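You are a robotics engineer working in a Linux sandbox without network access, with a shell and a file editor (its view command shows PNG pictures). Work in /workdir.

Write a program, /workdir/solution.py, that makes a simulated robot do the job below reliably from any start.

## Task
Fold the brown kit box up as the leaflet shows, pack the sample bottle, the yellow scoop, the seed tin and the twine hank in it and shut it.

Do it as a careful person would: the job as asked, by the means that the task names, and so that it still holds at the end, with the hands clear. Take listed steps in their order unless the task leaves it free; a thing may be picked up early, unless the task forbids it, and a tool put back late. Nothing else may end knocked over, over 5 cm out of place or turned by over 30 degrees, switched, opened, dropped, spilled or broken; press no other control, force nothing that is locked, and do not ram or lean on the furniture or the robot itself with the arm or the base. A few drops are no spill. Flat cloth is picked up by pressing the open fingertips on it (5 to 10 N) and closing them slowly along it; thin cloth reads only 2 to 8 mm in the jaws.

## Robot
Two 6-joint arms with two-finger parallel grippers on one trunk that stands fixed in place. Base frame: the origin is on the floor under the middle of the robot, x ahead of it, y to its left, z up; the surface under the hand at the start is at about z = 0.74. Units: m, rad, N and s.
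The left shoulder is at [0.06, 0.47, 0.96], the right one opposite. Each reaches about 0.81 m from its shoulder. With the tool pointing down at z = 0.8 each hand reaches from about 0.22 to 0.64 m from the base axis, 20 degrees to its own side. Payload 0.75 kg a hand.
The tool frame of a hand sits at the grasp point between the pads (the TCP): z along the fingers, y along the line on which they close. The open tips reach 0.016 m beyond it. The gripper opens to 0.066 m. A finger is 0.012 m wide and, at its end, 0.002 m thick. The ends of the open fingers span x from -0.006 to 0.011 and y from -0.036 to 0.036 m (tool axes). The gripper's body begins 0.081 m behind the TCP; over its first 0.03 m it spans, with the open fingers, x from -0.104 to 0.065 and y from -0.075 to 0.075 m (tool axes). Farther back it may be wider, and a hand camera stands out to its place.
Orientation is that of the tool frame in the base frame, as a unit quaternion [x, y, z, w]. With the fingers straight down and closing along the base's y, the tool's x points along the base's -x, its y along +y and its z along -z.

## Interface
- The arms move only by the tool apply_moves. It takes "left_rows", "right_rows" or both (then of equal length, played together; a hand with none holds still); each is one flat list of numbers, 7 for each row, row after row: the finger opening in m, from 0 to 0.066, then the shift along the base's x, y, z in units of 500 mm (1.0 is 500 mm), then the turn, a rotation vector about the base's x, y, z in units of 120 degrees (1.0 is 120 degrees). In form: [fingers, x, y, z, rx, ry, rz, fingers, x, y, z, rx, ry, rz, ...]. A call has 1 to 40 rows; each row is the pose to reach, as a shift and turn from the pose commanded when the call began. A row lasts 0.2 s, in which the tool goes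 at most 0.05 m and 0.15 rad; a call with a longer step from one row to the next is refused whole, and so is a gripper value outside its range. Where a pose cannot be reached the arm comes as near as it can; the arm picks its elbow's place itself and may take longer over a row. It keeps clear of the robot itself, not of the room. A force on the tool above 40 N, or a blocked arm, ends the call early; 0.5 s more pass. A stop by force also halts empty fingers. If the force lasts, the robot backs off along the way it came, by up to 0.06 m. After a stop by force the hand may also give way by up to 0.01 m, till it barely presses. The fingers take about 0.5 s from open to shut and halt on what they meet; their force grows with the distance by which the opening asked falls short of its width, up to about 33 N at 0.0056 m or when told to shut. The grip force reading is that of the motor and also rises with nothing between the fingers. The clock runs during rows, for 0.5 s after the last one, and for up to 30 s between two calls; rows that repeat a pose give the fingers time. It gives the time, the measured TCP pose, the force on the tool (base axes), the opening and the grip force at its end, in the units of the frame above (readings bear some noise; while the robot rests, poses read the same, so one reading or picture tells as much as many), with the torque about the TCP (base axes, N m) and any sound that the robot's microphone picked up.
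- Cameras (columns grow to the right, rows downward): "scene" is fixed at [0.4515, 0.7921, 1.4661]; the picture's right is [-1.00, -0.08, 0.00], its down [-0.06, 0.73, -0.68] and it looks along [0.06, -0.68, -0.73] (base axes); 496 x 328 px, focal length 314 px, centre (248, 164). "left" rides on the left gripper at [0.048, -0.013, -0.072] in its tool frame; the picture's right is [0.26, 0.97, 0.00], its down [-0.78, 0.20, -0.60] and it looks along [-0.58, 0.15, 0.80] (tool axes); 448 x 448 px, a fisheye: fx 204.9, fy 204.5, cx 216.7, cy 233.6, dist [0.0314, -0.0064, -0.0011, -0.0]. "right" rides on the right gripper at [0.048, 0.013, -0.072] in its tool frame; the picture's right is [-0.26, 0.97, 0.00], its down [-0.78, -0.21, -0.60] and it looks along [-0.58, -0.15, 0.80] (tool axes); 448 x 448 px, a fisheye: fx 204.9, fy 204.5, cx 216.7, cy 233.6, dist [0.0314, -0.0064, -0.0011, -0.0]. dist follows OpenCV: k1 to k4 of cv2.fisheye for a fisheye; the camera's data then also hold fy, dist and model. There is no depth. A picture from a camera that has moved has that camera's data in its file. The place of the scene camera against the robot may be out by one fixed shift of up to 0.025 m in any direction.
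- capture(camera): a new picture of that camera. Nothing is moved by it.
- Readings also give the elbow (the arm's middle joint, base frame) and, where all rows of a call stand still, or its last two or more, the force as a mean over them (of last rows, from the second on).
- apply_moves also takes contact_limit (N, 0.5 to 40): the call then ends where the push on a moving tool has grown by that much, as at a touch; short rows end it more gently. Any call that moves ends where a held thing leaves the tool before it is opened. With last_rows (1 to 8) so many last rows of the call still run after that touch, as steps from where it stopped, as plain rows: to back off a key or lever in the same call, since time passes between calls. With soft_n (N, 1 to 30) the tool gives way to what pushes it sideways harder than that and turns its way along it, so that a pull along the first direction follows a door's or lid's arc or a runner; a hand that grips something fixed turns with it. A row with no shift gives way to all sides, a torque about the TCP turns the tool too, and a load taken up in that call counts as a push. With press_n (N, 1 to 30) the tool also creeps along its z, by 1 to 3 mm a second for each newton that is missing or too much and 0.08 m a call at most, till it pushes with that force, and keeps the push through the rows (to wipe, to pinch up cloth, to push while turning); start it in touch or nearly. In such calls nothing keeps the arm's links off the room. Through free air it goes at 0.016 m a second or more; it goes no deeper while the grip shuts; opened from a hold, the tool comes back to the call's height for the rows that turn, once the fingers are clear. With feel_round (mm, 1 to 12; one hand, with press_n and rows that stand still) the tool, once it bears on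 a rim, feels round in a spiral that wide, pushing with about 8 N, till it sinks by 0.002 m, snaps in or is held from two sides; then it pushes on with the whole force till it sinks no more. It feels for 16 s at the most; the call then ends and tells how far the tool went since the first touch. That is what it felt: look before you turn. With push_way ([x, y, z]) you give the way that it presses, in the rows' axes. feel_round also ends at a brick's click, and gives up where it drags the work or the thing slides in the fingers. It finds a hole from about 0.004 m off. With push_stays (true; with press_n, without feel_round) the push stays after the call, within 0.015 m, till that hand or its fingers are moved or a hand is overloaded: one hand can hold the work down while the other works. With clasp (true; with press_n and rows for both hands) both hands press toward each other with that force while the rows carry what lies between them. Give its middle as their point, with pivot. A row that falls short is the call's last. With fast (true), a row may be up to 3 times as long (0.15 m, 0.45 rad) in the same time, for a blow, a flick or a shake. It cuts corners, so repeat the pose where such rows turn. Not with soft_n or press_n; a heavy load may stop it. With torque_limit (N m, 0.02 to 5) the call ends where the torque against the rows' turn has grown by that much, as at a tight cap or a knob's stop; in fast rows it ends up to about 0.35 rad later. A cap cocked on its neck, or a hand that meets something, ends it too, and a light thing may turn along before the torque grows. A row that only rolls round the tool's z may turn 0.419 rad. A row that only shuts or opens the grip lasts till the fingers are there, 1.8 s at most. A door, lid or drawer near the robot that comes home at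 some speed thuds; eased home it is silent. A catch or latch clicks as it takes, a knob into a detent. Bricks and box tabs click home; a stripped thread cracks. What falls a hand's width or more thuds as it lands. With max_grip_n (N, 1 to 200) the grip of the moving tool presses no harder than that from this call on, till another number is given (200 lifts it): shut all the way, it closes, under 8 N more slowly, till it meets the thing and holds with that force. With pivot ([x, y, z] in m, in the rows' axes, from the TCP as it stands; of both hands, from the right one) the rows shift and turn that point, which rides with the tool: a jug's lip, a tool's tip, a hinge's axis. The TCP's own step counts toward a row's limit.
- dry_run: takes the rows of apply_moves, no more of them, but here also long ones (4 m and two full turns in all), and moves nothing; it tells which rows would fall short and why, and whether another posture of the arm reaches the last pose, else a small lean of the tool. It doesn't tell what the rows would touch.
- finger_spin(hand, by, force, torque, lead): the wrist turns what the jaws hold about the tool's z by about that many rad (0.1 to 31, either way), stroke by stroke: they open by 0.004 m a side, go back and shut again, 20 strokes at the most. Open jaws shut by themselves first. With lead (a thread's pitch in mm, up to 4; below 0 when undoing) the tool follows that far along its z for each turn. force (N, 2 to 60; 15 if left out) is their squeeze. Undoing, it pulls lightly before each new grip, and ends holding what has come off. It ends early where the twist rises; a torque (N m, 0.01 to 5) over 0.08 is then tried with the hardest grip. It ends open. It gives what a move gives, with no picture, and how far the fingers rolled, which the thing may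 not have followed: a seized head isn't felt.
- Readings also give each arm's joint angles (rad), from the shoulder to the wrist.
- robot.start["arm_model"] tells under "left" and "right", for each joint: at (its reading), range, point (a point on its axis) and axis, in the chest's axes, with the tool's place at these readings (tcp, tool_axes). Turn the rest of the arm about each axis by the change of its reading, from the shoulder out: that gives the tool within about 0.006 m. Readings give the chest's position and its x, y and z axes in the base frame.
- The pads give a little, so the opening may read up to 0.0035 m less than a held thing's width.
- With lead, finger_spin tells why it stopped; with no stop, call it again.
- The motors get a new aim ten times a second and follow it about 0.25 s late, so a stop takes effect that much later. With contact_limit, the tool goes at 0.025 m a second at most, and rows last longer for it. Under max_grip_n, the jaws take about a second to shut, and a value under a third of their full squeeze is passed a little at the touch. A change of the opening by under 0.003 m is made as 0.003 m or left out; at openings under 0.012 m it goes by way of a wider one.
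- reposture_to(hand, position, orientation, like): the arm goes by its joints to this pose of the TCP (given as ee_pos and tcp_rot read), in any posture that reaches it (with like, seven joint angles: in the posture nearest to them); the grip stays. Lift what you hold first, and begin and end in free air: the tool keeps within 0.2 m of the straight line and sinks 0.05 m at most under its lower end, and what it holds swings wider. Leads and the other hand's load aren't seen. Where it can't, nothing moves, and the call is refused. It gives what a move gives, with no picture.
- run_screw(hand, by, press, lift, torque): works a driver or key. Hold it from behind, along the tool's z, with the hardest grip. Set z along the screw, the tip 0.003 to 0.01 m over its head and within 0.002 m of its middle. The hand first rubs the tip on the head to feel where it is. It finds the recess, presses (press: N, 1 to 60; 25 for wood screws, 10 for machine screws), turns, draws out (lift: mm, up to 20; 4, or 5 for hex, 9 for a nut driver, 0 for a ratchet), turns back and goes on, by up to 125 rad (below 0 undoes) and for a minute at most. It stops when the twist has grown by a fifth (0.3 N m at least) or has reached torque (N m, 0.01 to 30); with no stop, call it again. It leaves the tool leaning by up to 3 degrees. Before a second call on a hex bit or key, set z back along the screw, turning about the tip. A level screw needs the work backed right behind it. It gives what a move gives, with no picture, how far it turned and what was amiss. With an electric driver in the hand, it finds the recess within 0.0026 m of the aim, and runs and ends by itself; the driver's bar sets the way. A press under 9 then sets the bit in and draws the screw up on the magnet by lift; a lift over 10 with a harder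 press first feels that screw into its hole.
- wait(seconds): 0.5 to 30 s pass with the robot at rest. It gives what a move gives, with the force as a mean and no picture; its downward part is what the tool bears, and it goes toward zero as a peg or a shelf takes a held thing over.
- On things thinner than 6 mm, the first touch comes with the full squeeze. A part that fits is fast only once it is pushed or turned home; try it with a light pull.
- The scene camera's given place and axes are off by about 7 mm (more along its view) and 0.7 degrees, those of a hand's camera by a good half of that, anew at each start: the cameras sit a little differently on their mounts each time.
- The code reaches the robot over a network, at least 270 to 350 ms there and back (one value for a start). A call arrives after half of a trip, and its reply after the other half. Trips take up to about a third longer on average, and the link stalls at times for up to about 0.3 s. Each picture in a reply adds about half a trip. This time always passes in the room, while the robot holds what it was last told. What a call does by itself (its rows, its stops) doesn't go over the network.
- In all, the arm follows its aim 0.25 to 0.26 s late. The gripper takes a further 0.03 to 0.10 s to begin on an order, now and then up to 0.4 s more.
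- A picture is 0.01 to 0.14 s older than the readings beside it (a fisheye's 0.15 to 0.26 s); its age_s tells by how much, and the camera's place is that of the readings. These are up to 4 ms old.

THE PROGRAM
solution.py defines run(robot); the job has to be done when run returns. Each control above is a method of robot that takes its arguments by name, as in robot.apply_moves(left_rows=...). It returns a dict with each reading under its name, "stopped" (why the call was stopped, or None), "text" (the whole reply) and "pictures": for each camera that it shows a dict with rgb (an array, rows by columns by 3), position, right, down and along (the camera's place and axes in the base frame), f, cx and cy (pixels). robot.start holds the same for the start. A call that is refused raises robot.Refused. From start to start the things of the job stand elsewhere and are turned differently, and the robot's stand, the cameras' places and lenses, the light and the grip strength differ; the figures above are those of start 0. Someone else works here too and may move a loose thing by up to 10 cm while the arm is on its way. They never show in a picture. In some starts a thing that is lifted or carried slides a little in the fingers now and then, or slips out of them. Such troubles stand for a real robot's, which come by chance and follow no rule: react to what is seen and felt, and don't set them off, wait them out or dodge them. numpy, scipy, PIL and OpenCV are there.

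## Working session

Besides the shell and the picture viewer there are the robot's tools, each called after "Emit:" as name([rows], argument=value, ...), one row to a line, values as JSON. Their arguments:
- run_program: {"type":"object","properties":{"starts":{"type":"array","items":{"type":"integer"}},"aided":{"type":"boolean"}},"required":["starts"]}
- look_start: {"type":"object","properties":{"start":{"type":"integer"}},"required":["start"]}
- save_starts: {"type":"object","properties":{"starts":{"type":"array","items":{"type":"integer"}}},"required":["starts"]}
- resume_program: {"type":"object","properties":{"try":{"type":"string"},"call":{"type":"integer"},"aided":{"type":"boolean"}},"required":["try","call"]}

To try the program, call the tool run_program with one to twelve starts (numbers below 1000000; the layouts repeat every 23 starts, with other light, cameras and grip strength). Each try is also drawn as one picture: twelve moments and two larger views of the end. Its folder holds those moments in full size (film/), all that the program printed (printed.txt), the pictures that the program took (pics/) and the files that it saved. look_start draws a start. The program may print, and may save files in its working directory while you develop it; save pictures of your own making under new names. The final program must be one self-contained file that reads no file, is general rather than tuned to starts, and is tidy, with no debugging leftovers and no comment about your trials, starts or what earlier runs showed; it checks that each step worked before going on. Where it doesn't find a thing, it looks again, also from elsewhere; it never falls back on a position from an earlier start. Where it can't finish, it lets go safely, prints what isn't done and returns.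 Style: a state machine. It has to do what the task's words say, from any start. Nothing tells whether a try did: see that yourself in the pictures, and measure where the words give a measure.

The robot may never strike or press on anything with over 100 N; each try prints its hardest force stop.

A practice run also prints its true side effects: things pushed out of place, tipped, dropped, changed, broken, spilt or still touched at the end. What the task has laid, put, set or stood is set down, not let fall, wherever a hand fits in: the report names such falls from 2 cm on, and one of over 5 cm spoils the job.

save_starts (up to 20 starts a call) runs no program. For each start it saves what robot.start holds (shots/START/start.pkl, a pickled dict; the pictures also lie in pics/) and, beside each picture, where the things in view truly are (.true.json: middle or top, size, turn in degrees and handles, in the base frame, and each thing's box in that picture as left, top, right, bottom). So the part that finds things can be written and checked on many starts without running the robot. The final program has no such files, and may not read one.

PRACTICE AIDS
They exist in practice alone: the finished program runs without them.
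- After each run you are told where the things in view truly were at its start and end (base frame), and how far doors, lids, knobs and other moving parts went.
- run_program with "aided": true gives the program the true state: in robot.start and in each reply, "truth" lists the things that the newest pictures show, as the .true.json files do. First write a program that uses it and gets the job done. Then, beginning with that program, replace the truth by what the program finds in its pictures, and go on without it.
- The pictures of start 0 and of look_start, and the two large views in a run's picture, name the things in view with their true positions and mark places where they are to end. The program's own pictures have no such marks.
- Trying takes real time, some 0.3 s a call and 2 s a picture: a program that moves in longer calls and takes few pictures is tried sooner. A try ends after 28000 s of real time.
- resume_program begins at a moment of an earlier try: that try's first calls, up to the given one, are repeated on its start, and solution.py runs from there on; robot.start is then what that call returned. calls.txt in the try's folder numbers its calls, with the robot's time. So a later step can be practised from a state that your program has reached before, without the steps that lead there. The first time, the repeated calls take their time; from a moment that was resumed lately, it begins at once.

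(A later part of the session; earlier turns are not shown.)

```bash
cd /workdir && ls && wc -l src/*.py dev/*.py fk/n*.py
```

```text
__pycache__
dev
fk
kin0.py
last.sh
mk.sh
o.sh
pics
runs
sheet.py
shots
solution.py
src
src_069
start0
t.py
t2.py
tl.py
tl2.py
v
   383 src/a_core.py
   433 src/b_model.py
   264 src/c_cell.py
   490 src/d_fold.py
   215 src/e_lid.py
   311 src/f_goods.py
   157 src/g_job.py
    96 src/z_dev.py
    21 dev/bites.py
    11 dev/e1.py
    20 dev/e2.py
    22 dev/e3.py
    27 dev/e4.py
    18 dev/e5.py
    18 dev/e6.py
    26 dev/e7.py
    19 dev/e8.py
     9 dev/e9.py
     4 dev/ed.py
   136 dev/exp.py
    51 dev/f1.py
    20 dev/f2.py
   111 dev/f3.py
   142 dev/f4.py
   145 dev/f5.py
   153 dev/fake.py
    38 dev/fing.py
    20 dev/fit1.py
    12 dev/fit2.py
    11 dev/fit3.py
     8 dev/fit4.py
    40 dev/g1.py
     9 dev/g2.py
    29 dev/g3.py
    21 dev/g4.py
    37 dev/g5.py
    11 dev/g6.py
    32 dev/g7.py
    10 dev/g8.py
    47 dev/g9.py
    23 dev/gd0.py
     9 dev/gd1.py
    16 dev/gd2.py
    19 dev/gd3.py
     9 dev/gd4.py
    17 dev/gd5.py
    43 dev/h1.py
    60 dev/h2.py
    10 dev/h3.py
    51 dev/h4.py
    33 dev/h5.py
    15 dev/he.py
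    22 dev/he2.py
    14 dev/id1.py
    21 dev/id2.py
     9 dev/id3.py
    87 dev/lib0.py
   170 dev/lib1.py
   262 dev/lib2.py
   187 dev/lib3.py
   209 dev/lib4.py
    31 dev/lid1.py
     5 dev/pc.py
    19 dev/q2.py
    26 dev/replay.py
    41 dev/replay_old.py
    20 dev/resid.py
    31 dev/rp.py
     8 dev/s_goods.py
    18 dev/s_id.py
    14 dev/s_mix.py
    10 dev/show.py
    11 dev/smoke.py
    19 dev/st1.py
    10 dev/t1.py
   132 dev/trk.py
    14 dev/vis0.py
     5 dev/x1.py
     5 dev/x2.py
     7 fk/n1.py
    11 fk/n2.py
    23 fk/n3.py
    13 fk/n4.py
    23 fk/n5.py
    48 fk/n6.py
    11 fk/n7.py
    27 fk/n8.py
    22 fk/n9.py
    33 fk/new.py
  5550 total
```

```bash
cd /workdir && cat src/a_core.py
```

```text
"""Folds the kit box as its leaflet shows, packs the four goods in it and shuts the lid.

The left hand folds while the right one holds the card down. Both hand cameras follow a jointed model of the box, and
every state of the job looks at its result before it hands over to the next.
Lengths are in mm and forces in N; creases, tilts and yaws are in degrees, joints in rad.
"""
import math
import re
from collections import Counter, namedtuple
from contextlib import suppress
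from functools import cached_property
from itertools import product

import cv2
import numpy as np
from scipy.ndimage import gaussian_filter, map_coordinates
from scipy.optimize import least_squares
from scipy.spatial.transform import Rotation

TABLE = 740.0
UP = np.array([0.0, 0.0, 1.0])
DOWNWARD = np.diag([-1.0, 1.0, -1.0])
TIPS = np.array([4.7, 0.0, 16.0])  # midway between the fingertips, in the tool's axes
OPEN = 66.0
FULL_GRIP = 200


class Trouble(Exception):
    """A step could not be carried through: the hands are freed, and it is taken up again."""


class Stopped(Trouble):
    """The robot ended a move early."""


class Lost(Trouble):
    """The picture does not agree with the model of the box."""


# ------------------------------------------------------------------------------------------------ geometry
def sin(degrees):
    return math.sin(math.radians(degrees))


def cos(degrees):
    return math.cos(math.radians(degrees))


def heading(degrees):
    return np.array([cos(degrees), sin(degrees)])


def bearing(v):
    return math.degrees(math.atan2(v[1], v[0]))


def wrap(degrees):
    return (degrees + 180) % 360 - 180


def spin(degrees):
    return np.exp(1j * np.radians(degrees))


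def unit(v):
    return v / np.maximum(np.linalg.norm(v, axis=-1, keepdims=True), 1e-12)


def cross(a, b):
    return np.array([a[1] * b[2] - a[2] * b[1], a[2] * b[0] - a[0] * b[2], a[0] * b[1] - a[1] * b[0]])


def about_y(a):
    c, s = math.cos(a), math.sin(a)
    return np.array([[c, 0, s], [0, 1, 0], [-s, 0, c]])


def about_z(a):
    c, s = math.cos(a), math.sin(a)
    return np.array([[c, -s, 0], [s, c, 0], [0, 0, 1]])


def turned(vector):
    return cv2.Rodrigues(np.asarray(vector, float))[0]


def turn_between(R0, R1):
    return Rotation.from_matrix(R1 @ R0.T).as_rotvec()


def tool_axes(x, z):
    return np.array([x, cross(z, x), z]).T


# ------------------------------------------------------------------------------------------------ the arms
Aim = namedtuple('Aim', 'p R grip rows load', defaults=(None, None, None, 1, None))
Aim.__doc__ = """A pose of the TCP to reach in at least so many rows, with the opening and the wrench to exert there."""
HOLD = Aim(rows=2)


def aim_at(point, R, on=TIPS, grip=None, rows=1, push=(0, 0, 0), through=None):
    """Brings the tool's point `on` to `point`; the push acts through that point, or through another of the tool."""
    lever = R @ (on if through is None else through)
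    return Aim(point - R @ on, R, grip, rows, np.r_[push, cross(lever, push)])


class Arm:
    """Kinematics of one arm, and a model of its soft, sticking joints by which commands are corrected."""
    LOW = np.array([-3.054, -1.815, 0.035, -3.054, -1.832, -3.054])
    HIGH = np.array([3.054, 1.2217, 3.106, 3.054, 2.199, 3.054])
    STIFFNESS = np.array([162, 200, 305, 67, 165, 13]) * 1e3
    PLAY = np.array([2.8, 18.6, 7, 2.7, 3.7, 3]) / 1e3
    ELBOW, FOREARM, HAND = np.array([59.6, 0, 300]), 300, 199.7

    def __init__(self, rig, name):
        self.rig, self.name = rig, name
        self.side = 1 if name == 'right' else -1
        self.shoulder = np.array([60, -470.0 * self.side, 960])
        self.error = np.zeros(6)  # what the joints truly stand at, beyond their readings
        self.shift, self.twist = np.zeros(3), np.eye(3)  # and where the hand then still lies off
        self.offset = np.zeros(6)  # what the joints miss their aim by
        self.resync(self.gap)

    def forward(self, q):
        upper = about_z(self.side * q[0]) @ about_y(q[1])
        fore = upper @ about_y(q[2])
        R = fore @ about_z(self.side * q[3]) @ about_y(q[4]) @ about_z(self.side * q[5])
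        return self.shoulder + upper @ self.ELBOW + fore[:, 2] * self.FOREARM + R[:, 2] * self.HAND, R

    def inverse(self, p, R, near=None):
        wrist = p - self.HAND * R[:, 2] - self.shoulder
        pan, r = math.atan2(wrist[1], wrist[0]), math.hypot(wrist[0], wrist[1])
        span, upper = math.hypot(r, wrist[2]), math.hypot(*self.ELBOW)
        c = (upper ** 2 + span ** 2 - self.FOREARM ** 2) / (2 * upper * span)
        if abs(c) > 1:
            return None
        lift = math.atan2(r, wrist[2]) - math.acos(c)
        pitch = math.atan2(r - upper * math.sin(lift), wrist[2] - upper * math.cos(lift))
        lift -= math.atan2(self.ELBOW[0], self.ELBOW[2])
        M = (about_z(pan) @ about_y(pitch)).T @ R
        q = np.array([self.side * pan, lift, pitch - lift, self.side * math.atan2(M[1, 2], M[0, 2]),
                      math.acos(min(1, max(-1, M[2, 2]))), self.side * math.atan2(M[2, 1], -M[2, 0])])
        if near is None:
            return q
        flipped = q * [1, 1, 1, 1, -1, 1] + [0, 0, 0, math.pi, 0, math.pi]
        return min((near + (c - near + math.pi) % math.tau - math.pi for c in (q, flipped)),
                   key=lambda c: abs(c - near).sum())

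    def jacobian(self, q):
        upper = about_z(self.side * q[0]) @ about_y(q[1])
        fore = upper @ about_y(q[2])
        wrist = fore @ about_z(self.side * q[3])
        z = (wrist @ about_y(q[4]))[:, 2]
        hand = z * self.HAND
        from_elbow = hand + fore[:, 2] * self.FOREARM
        whole = from_elbow + upper @ self.ELBOW
        axes = np.array([UP * self.side, upper[:, 1], upper[:, 1], self.side * fore[:, 2], wrist[:, 1], self.side * z])
        return np.r_[np.cross(axes, [whole, whole, from_elbow, hand, hand, hand]).T, axes.T]

    def sag(self, q):
        upper, fore = math.sin(q[1]), math.sin(q[1] + q[2])
        return -2 * self.jacobian(q)[2] / self.STIFFNESS + [0, 0.017 * upper + 0.0133 * fore, 0.004 * fore, 0, 0, 0]

    def joints_for(self, aim, near=None):
        return self.inverse(aim.p - self.shift, self.twist.T @ aim.R, near)

    def margin(self, aims):
        """How far, in rad, the arm keeps from its limits and from a straight wrist or elbow along these aims."""
        q, least = None, 9
        for aim in aims:
            q = self.joints_for(aim, q)
            if q is None:
                return -9
            least = min(least, (self.HIGH - q).min(), (q - self.LOW).min(), q[4] - 0.22, q[2] - 0.76)
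        return least

    def easiest(self, choices, path):
        """The choice whose path the arm can follow with the least turning."""
        def effort(choice):
            q = self.joints_for(path(choice)[0])
            return abs(q - self.q).max() + 0.7 * abs(q[5])
        choices = [choice for choice in choices if self.margin(path(choice)) > 0.05]
        if not choices:
            raise Trouble(f'out of the {self.name} hand\'s reach')
        return min(choices, key=effort)

    def reading(self, name):
        return np.array(self.rig.reply[f'{self.name}_{name}'], float)

    @property
    def gap(self):
        return float(self.reading('gripper_width')) * 1000

    @property
    def squeeze(self):
        return float(self.reading('grasp_force'))

    def read_joints(self):
        q = self.reading('joint angles')[[0, 1, 3, 4, 5, 6]]
        return self.inverse(self.reading('ee_pos') * 1000, self.forward(q)[1], q)

    def placed(self, q):
        p, R = self.forward(q)
        return p + self.shift, self.twist @ R

    def pose(self):
        return self.placed(self.read_joints() + self.error)

    def fingertips(self):
        p, R = self.pose()
        return [p + R @ (TIPS + [0, sign * self.gap / 2, 0]) for sign in (-1, 1)]

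    @property
    def force(self):
        return self.reading('contact_force')

    def correct(self, error, shift, twist):
        """Takes a new estimate of the readings' errors; the hand stays where it is."""
        self.q = self.q + error - self.error
        self.error, self.shift, self.twist = error, shift, twist
        self.aim = Aim(*self.placed(self.q), *self.aim[2:])

    def displace(self, shift):
        """Moves the standing aim to where a hand that is held fast really is."""
        self.aim = self.aim._replace(p=self.aim.p + shift)
        self.q = self.solve([self.aim])[0]

    def resync(self, grip):
        """Works out the standing command after a stop, which leaves the hand barely pressing."""
        q = self.read_joints()
        self.command = self.forward(q - self.sag(q))
        self.q, self.aim = q + self.error, Aim(*self.pose(), grip, 1, np.zeros(6))
        self.sliding, self.unsure = np.zeros(6), True

    def steps(self, aims, speed, turn):
        """Cuts a path into one aim for each row."""
        last, rows = self.aim, []
        for aim in aims:
            p, R = last.p if aim.p is None else aim.p, last.R if aim.R is None else aim.R
            grip = last.grip if aim.grip is None else min(max(aim.grip, 0), OPEN)
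            load = aim.load if aim.load is not None else last.load * (aim.p is None)
            swing = turn_between(last.R, R)
            count = math.ceil(max(np.linalg.norm(p - last.p) / speed, np.linalg.norm(swing) / turn, aim.rows) - 1e-6)
            for f in np.arange(1, count + 1) / count:
                rows.append(Aim(last.p + (p - last.p) * f, turned(swing * f) @ last.R,
                                last.grip + (grip - last.grip) * f, 1, last.load + (load - last.load) * f))
            last = rows[-1]
        return rows

    def solve(self, steps):
        q, path = self.q, []
        for step in steps:
            q = self.joints_for(step, q)
            if q is None or (q > self.HIGH).any() or (q < self.LOW).any() or abs(q[4]) < 0.18:
                raise Trouble(f'out of the {self.name} hand\'s reach')
            path.append(q)
        return path

    def commands(self, steps, path):
        """The poses to command so that the joints, with their sag, friction and load, come to rest on the path."""
        out = []
        for step, q in zip(steps, path):
            if np.linalg.norm(step.load[:3]) > 1:
                self.sliding = np.clip((q - self.q) / PP['w'] + [0, PP['b'] * (step.load[2] < -12), 0, 0, 0, 0], -1, 1)
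            else:
                self.sliding = np.clip(self.sliding + (q - self.q) / 0.002, -1, 1)
            self.q, self.aim = q, step
            lead = self.PLAY * self.sliding + self.jacobian(q).T @ step.load / self.STIFFNESS
            out.append((*self.forward(q - self.error - self.offset - self.sag(q) + lead), step.grip))
        return out

    def go(self, *aims, **options):
        self.rig.move({self: aims}, **options)

    def reposture(self, aim):
        """Goes to a pose by the joints, after which the standing command is known exactly."""
        q = self.joints_for(aim)
        if q is None:
            raise Trouble(f'out of the {self.name} hand\'s reach')
        p, R = self.forward(q - self.error - self.sag(q))
        self.rig.call('reposture_to', hand=self.name, position=(p / 1000).tolist(),
                      orientation=Rotation.from_matrix(R).as_quat().tolist(), like=np.insert(q, 2, 0).tolist())
        self.command, self.q, self.aim = (p, R), q, Aim(aim.p, aim.R, self.aim.grip, 1, np.zeros(6))
        self.sliding, self.offset, self.unsure = np.zeros(6), np.zeros(6), False

    def travel(self, aim, height):
        """Rises to the height at least, swings over by the joints and comes down on the aim."""
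        start, end = (Aim(np.r_[a.p[:2], max(height, a.p[2])], a.R, grip) for a, grip in ((self.aim, None), (aim, aim.grip)))
        q0, q1 = self.joints_for(start, self.q), self.joints_for(end)
        if q0 is None or q1 is None:
            raise Trouble(f'out of the {self.name} hand\'s reach')
        way = [start]
        if self.unsure:
            self.go(start, speed=45)
            self.reposture(end)
            way, start, q0 = [], end, q1
        for f in np.linspace(0, 1, int(abs(q1 - q0).max() / 0.3) + 2)[1:]:
            p, R = self.placed(q0 + (q1 - q0) * f)
            way.append(Aim(np.r_[p[:2], start.p[2] + (end.p[2] - start.p[2]) * f], R, aim.grip))
        self.go(*way, Aim(aim.p, aim.R, aim.grip), HOLD, speed=45, turn=0.14)
        self.offset += 0.35 * (self.read_joints() + self.error - self.q) - 0.15 * self.offset


class Rig:
    """The robot: plays paths on one arm or both, and keeps the last reply."""

    def __init__(self, robot):
        self.robot, self.reply = robot, robot.start
        self.left, self.right = Arm(self, 'left'), Arm(self, 'right')
        self.pin = None  # the aim with which the right hand holds the card down
        self.clicks = 0

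    def call(self, tool, **arguments):
        try:
            self.reply = getattr(self.robot, tool)(**arguments)
        except self.robot.Refused as refusal:
            for arm in (self.left, self.right):
                arm.resync(arm.aim.grip)
            raise Trouble(f'refused: {refusal}') from None
        self.clicks += sum(line.count('click') for line in self.reply['text'].splitlines() if 'heard' in line)

    @staticmethod
    def within_limits(starts, commands):
        """Adds rows wherever one of the arms would have to take too long a step."""
        rows = {arm: [] for arm in commands}
        for ends in zip(*commands.values()):
            moves = [(a[0], a[1], b[0] - a[0], turn_between(a[1], b[1]), b[2]) for a, b in zip(starts, ends)]
            count = math.ceil(max(max(np.linalg.norm(m[2]) / 48, np.linalg.norm(m[3]) / 0.145, 1) for m in moves))
            for arm, (p, R, shift, swing, grip) in zip(rows, moves):
                rows[arm] += [(p + shift * f, turned(swing * f) @ R, grip) for f in np.arange(1, count + 1) / count]
            starts = ends
        return rows

    def send(self, rows, options):
        """Plays as many of the rows as one call takes, and tells how many those were."""
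        count = min(40, len(next(iter(rows.values()))))
        flat = {}
        for arm, own in rows.items():
            p0, R0 = arm.command
            flat[arm] = np.array([np.r_[grip / 1000, (p - p0) / 500, turn_between(R0, R) / math.radians(120)]
                                  for p, R, grip in own[:count]])
            count = min([count, *np.flatnonzero(np.linalg.norm(flat[arm][:, 4:], axis=1) > 1.24)])
            flat[arm][:, 0] = flat[arm][:, 0].clip(0, OPEN / 1000)
        self.call('apply_moves', **{f'{arm.name}_rows': flat[arm][:count].ravel().tolist() for arm in rows}, **options)
        for arm, own in rows.items():
            arm.command = own[count - 1][:2]
        return count

    def move(self, paths, speed=24, turn=0.11, grip_n=None):
        """Plays a path of aims on each arm given; speed and turn are the most for one row."""
        steps = {arm: arm.steps(aims, speed, turn) for arm, aims in paths.items()}
        longest = max(map(len, steps.values()))
        steps = {arm: own + own[-1:] * (longest - len(own)) for arm, own in steps.items()}
        joints = {arm: arm.solve(own) for arm, own in steps.items()}
        rows = {arm: arm.commands(own, joints[arm]) for arm, own in steps.items()}
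        options = {} if grip_n is None else {'max_grip_n': float(grip_n)}
        while len(next(iter(rows.values()))):
            rows = self.within_limits([arm.command for arm in rows], rows)
            done = self.send(rows, options)
            if self.reply['stopped']:
                row = re.search(r'stopped in row (\d+)', self.reply['text'])
                slipped = row and 'held thing' in self.reply['text']
                for arm, own in rows.items():
                    planned = arm.q, arm.aim
                    arm.resync(arm.gap)
                    if slipped:
                        arm.q, arm.aim = planned
                if not slipped:
                    why = str(self.reply['stopped'])
                    self.press_again(paths)
                    raise Stopped(why)
                done = max(1, min(int(row.group(1)), len(own) - 1))
            rows = {arm: own[done:] for arm, own in rows.items()}

    def press_again(self, moved):
        """A stop also takes the push off the hand that stood still."""
        pin, self.pin = self.pin, None
        for arm in (self.left, self.right):
            if arm not in moved:
                arm.resync(arm.aim.grip)
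        if pin and self.right not in moved:
            self.right.go(pin._replace(rows=3), HOLD)
            self.pin = pin
```

```bash
cd /workdir && cat src/c_cell.py
```

```text
# ------------------------------------------------------------------------------------------------ the work place
NEARBY, ANYWHERE = (24, 10, 4), (130, 50, 10)  # searches for the box: reach, turn and step
INNER, MIDDLE, OUTER = -1, 0, 1

# Where on the box the right hand holds it down, leaning by how much and reaching how far, and where the box then lies.
Hold = namedtuple('Hold', 'spot tilt reach centre yaw')
BY_FLAP, BY_RIDGE = Hold((0, 250, 3), 38, 712, 440 + 345j, 156), Hold((30, -63, 46), 44, 692, 380 + 205j, -16)


class Section:
    """The upright plane across a crease, in which the jaws close: u runs outward from the crease, and z up. The
    camera's side of the hand faces one way or the other along the crease; a tilt leans the hand's top inward."""

    def __init__(self, at, out, facing, centre, yaw):
        self.at, self.local_out, self.facing = at, out, facing
        self.place(centre, yaw)

    def place(self, centre, yaw):
        origin, out = centre + spin(yaw) * complex(*self.at), spin(yaw) * complex(*self.local_out)
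        self.origin, self.out = np.array([origin.real, origin.imag, TABLE]), np.array([out.real, out.imag, 0])
        self.along = cross(UP, self.out) * self.facing

    def follow(self, box):
        self.place(box.centre, box.yaw)

    def aim(self, point, tilt, gap, tip=INNER, grip=None, down=0, inward=0, rows=1, bear=None):
        """Puts a fingertip on the point (u, z) when the jaws are `gap` apart, and pushes with it, or with the point
        `bear` between the two tips."""
        R = tool_axes(self.along, self.out * sin(tilt) - UP * cos(tilt))
        on, through = (TIPS + [0, self.facing * side * gap / 2, 0] for side in (tip, tip if bear is None else bear))
        return aim_at(self.origin + self.out * point[0] + UP * point[1], R, on, gap if grip is None else grip, rows,
                      -UP * down - self.out * inward, through)

    def tips(self, arm):
        """Where the inner and the outer fingertip are."""
        return [np.array([(p - self.origin) @ self.out, p[2] - self.origin[2]]) for p in arm.fingertips()[::self.facing]]

    def tilt(self, arm):
        z = arm.pose()[1][:, 2]
        return bearing((-z[2], z @ self.out))


class Cell(Rig):
    """The robot together with what it knows of the things before it."""

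    def __init__(self, robot):
        super().__init__(robot)
        self.box, self.board, self.mounts = Box(), None, {}

    def view(self, arm):
        view = View(arm, self.robot.capture(camera=arm.name)['pictures'][arm.name])
        if arm not in self.mounts:
            self.mounts[arm] = view.mount_error()
        view.lever = view.lever + self.mounts[arm]
        return view

    def look(self, *arms, search=NEARBY, rocking=False):
        self.box.observe([self.view(arm) for arm in arms], search, rocking)
        for arm in arms:
            arm.correct(*self.box.errors(arm, self.box.x))

    def headroom(self):
        """The height at which a hand passes over the box."""
        return TABLE + max(85, self.box.rim()[:, 2].max() + 38)

    def clear_height(self, arm):
        """The same, but lower for a hand that is on the near side of the lid."""
        behind = self.box.local(arm.aim.p)[1] > 60 and arm is self.left
        return self.headroom() if behind else TABLE + 95

    def off_board(self, points):
        """How far points lie outside the goods board; under 0 on it."""
        local = (points - self.board.centre) / spin(self.board.yaw)
        return np.maximum(abs(local.real) - 125, abs(local.imag) - 95)

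    def section(self, at, out, path):
        """The section of a crease, facing the way in which the left hand best follows a path on it."""
        return self.left.easiest([Section(at, out, facing, self.box.centre, self.box.yaw) for facing in (1, -1)], path)

    def approach(self, arm, aim):
        """Goes to an aim that is worked out from the box's place, looks, and goes again if the box is elsewhere."""
        for _ in range(3):
            arm.travel(aim(), self.headroom())
            self.look(arm)
            if np.linalg.norm(aim().p - arm.aim.p) < 20:
                return
        raise Trouble('the box does not stay where it is')

    def lookout(self, arm, centre):
        """A pose high up, from which a hand's camera has a good view of a place."""
        way = centre - complex(*arm.shoulder[:2])
        spot = complex(*arm.shoulder[:2]) + way / abs(way) * np.clip(abs(way) - 40, 300, 480)
        height = max(930, self.headroom() if arm is self.left else 0)
        return Aim(np.array([spot.real, spot.imag, height]), about_z(np.angle(way)) @ DOWNWARD, OPEN)

    def overlook(self, arm, centre):
        aim = self.lookout(arm, centre)
        arm.travel(aim, aim.p[2])

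    def take_over(self, arm):
        """Gets the other hand out of the way, if it is near the middle."""
        other = self.left if arm is self.right else self.right
        if other.aim.p[1] * -other.side < 290:
            self.park(other)

    def survey(self, search=ANYWHERE):
        """Finds the box from high above, from up to three places."""
        box, left = self.box, self.left
        middle = box.centre + spin(box.yaw) * 40j
        for aside in (0, -50 + 80j, 40 - 70j):
            self.overlook(left, middle + aside)
            try:
                box.loosen([0, 1, 5], [8, 8, 4])
                return self.look(left, search=search)
            except Lost:
                for name in list(PANELS)[1:]:
                    if box[name] > 10 and box.loose[NUMBER[name]] and name != 'top' and name not in box.doubts:
                        box.loosen([6 + NUMBER[name]], 8)
        raise Lost('the box is not to be found')

    def park(self, arm):
        self.rise(arm)
        arm.reposture(Aim(np.array([330, -310 * arm.side, max(970, self.headroom() + 20)]), DOWNWARD))

    def rise(self, arm):
        """Lets go and lifts a hand clear; a slanting hand rights itself on the way as far as it has to."""
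        if arm is self.right:
            self.pin = None
        p, R = arm.aim.p, arm.aim.R
        upright = turned(cross(R[:, 2], -UP) * 0.3) @ R
        back = unit((arm.shoulder - p) * [1, 1, 0])
        for way in ([Aim(p, R, min(OPEN, arm.gap + 22), 4), Aim(np.r_[p[:2], max(p[2], self.headroom())], R)],
                    [Aim(p + UP * 15, R, min(OPEN, arm.gap + 22), 3),
                     Aim(np.r_[(p + back * 40)[:2], max(p[2], self.headroom())], upright)]):
            if arm.margin(way) > -0.06:
                with suppress(Trouble):
                    return arm.go(*way, HOLD, speed=16, grip_n=FULL_GRIP)
        arm.reposture(self.lookout(arm, complex(*p[:2])))

    # The right hand holds the card down, leaning toward its shoulder for reach.
    def slanted(self, point, tilt, down=0, up=0, rows=1):
        away = unit((point - self.right.shoulder) * [1, 1, 0])
        R = tool_axes(-away * cos(tilt) - UP * sin(tilt), away * sin(tilt) - UP * cos(tilt))
        return aim_at(point + UP * up, R, TIPS + [5.1, 0, 0], 30, rows, -UP * down)

    def hold_down(self, hold):
        if self.pin:
            return
        right, box, spot, tilt = self.right, self.box, hold.spot, hold.tilt
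        self.bring(*self.station(hold))
        self.take_over(right)
        if right not in self.mounts:
            right.go(Aim(grip=OPEN))
            self.view(right)
        right.reposture(self.slanted(box.world(spot), tilt, up=70))
        right.go(self.slanted(box.world(spot), tilt, up=40), HOLD)
        self.look(right)
        point = box.world(spot)
        pin = self.slanted(point, tilt, down=19, rows=4)
        right.go(self.slanted(point, tilt, up=40), self.slanted(point, tilt), pin, Aim(rows=3), speed=12)
        self.pin = pin
        if np.linalg.norm(right.pose()[0] - pin.p) > 16:
            self.let_go()
            raise Trouble('the right hand missed the card')

    def let_go(self):
        if self.pin:
            self.right.go(self.pin._replace(load=np.zeros(6)))
            self.park(self.right)

    # Moving the box to where the hands can work on it.
    def has_room(self, centres, yaws):
        rim = self.box.rim()[::2]
        points = centres[:, None] + spin(yaws)[:, None] * (rim[:, 0] + 1j * rim[:, 1])
        return ((points.real.max(1) < 660) & (points.real.min(1) > 200) & (points.imag.min(1) > 20)
                & (self.off_board(points).min(1) > 14))

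    def drag(self, to):
        """Slides the flat blank under two fingertips."""
        left, box = self.left, self.box
        cut = self.section((0, 0), (1, 0), lambda cut: [cut.aim((0, 3), 0, 40, MIDDLE)])

        def touch(z, **how):
            cut.follow(box)
            return cut.aim((0, z), 0, 40, MIDDLE, **how)

        self.approach(left, lambda: touch(45))
        press, way = touch(3, down=8, rows=2), np.array([(to - box.centre).real, (to - box.centre).imag, 0])
        left.go(touch(15), touch(3), press, press._replace(p=press.p + way + unit(way) * 8), HOLD, speed=16)
        left.go(Aim(press.p + way, press.R, rows=2), Aim(press.p + way + UP * 70, press.R, OPEN), HOLD)
        box.moved(to, box.yaw, 8)
        self.look(left)

    def sweep(self, to, yaw):
        """The places by which the box slides and turns to a new one, keeping off the board and the far side."""
        box, rim = self.box, self.box.rim()
        rim = rim[:, 0] + 1j * rim[:, 1]
        start, end = box.centre + spin(box.yaw) * 50j, to + spin(yaw) * 50j
        places = []
        for f in np.linspace(0, 1, max(3, int(abs(yaw - box.yaw) / 10), int(abs(to - box.centre) / 25)) + 1):
            turn = box.yaw + (yaw - box.yaw) * f
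            centre = start + (end - start) * f - spin(turn) * 50j
            if 0 < f < 1:
                centre -= max(0, (centre + spin(turn) * rim).real.max() - 660)
                while self.off_board(centre + spin(turn) * rim).min() < 14:
                    centre += 5j
            places.append((centre, turn))
        return places

    def plan_carry(self, to, yaw):
        """The side wall to take the box by, as a function that gives the hand's aims, and the places on the way."""
        places, plans = self.sweep(to, yaw), []
        deep = 20 if self.box.loose[NUMBER['front']] else 28
        for name, facing, lean in product(SIDES, (1, -1), (0.7, 0.2)):
            def hold(place, up, gap, rows=1, panel=PANELS[name], facing=facing, angle=self.box[name], lean=lean):
                cut = Section((panel.hinge[0], 25), panel.out, facing, *place)
                return cut.aim(heading(angle) * (deep + up) + [0, 1.5], (angle - 90) * lean, gap, MIDDLE, rows=rows)
            if self.box[name] > 60:
                path = [hold(places[0], 42, 0), *(hold(place, 0, 0) for place in places), hold(places[-1], 42, 0)]
                if min(aim.p[0] for aim in path) > 280 and self.left.margin(path) > 0.08:
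                    rolls = [self.left.joints_for(aim)[5] for aim in (path[0], path[-1])]
                    plans.append((max(np.abs(rolls)) + 0.3 * abs(rolls[0] - self.left.q[5]) - lean, hold))
        return (min(plans, key=lambda plan: plan[0])[1], places) if plans else None

    def carry(self, hold, places):
        left, box = self.left, self.box
        self.approach(left, lambda: hold((box.centre, box.yaw), 42, 36))
        here = box.centre, box.yaw
        if abs(box.centre - places[0][0]) > 30:
            raise Trouble('the box has been moved')
        left.go(hold(here, 0, 36), hold(here, 0, 0, 3), HOLD, speed=12)
        if not 0.5 < left.gap < 6:
            raise Trouble('the side wall is not in the jaws')
        box.moved(*places[-1], 6)
        left.go(hold(here, 0, 0, 2), *(hold(place, 0, 0) for place in places[1:]), Aim(rows=1),
                hold(places[-1], 0, 36, 3), hold(places[-1], 42, 36), HOLD, speed=22)
        self.look(left)

    def bring(self, to, yaw):
        """Slides the box to a place, turning it by way of another where the wrist cannot do it at once."""
        box = self.box
        for _ in range(4):
            turn = wrap(yaw - box.yaw)
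            if abs(turn) < 6 and abs(box.centre - to) < 14:
                return
            self.let_go()
            turns = turn, turn - math.copysign(360, turn)
            stages = [(to, t) for t in turns] + [(complex(x, y), t / 2) for t in turns
                                                 for x in (440, 400, 480) for y in (360, 320, 400)]
            plan = next(filter(None, (self.plan_carry(centre, box.yaw + t) for centre, t in stages)), None)
            if plan is None:
                break
            self.carry(*plan)
        raise Trouble('the box cannot be brought into place')

    def station(self, hold):
        """The free place nearest to a hold's own at which the right hand reaches its spot."""
        x, y, turn = (a.ravel() for a in np.meshgrid(np.arange(-30, 61, 10), np.arange(-20, 91, 5), np.arange(-15, 16, 5)))
        centres, yaws = hold.centre + x + 1j * y, hold.yaw + turn
        reach = abs(centres + spin(yaws) * complex(*hold.spot[:2]) - complex(*self.right.shoulder[:2]))
        cost = np.hypot(x, y) + 2 * abs(turn) + 4 * (reach - hold.reach).clip(0) + 1e3 * ~self.has_room(centres, yaws)
        return centres[cost.argmin()], yaws[cost.argmin()]
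```

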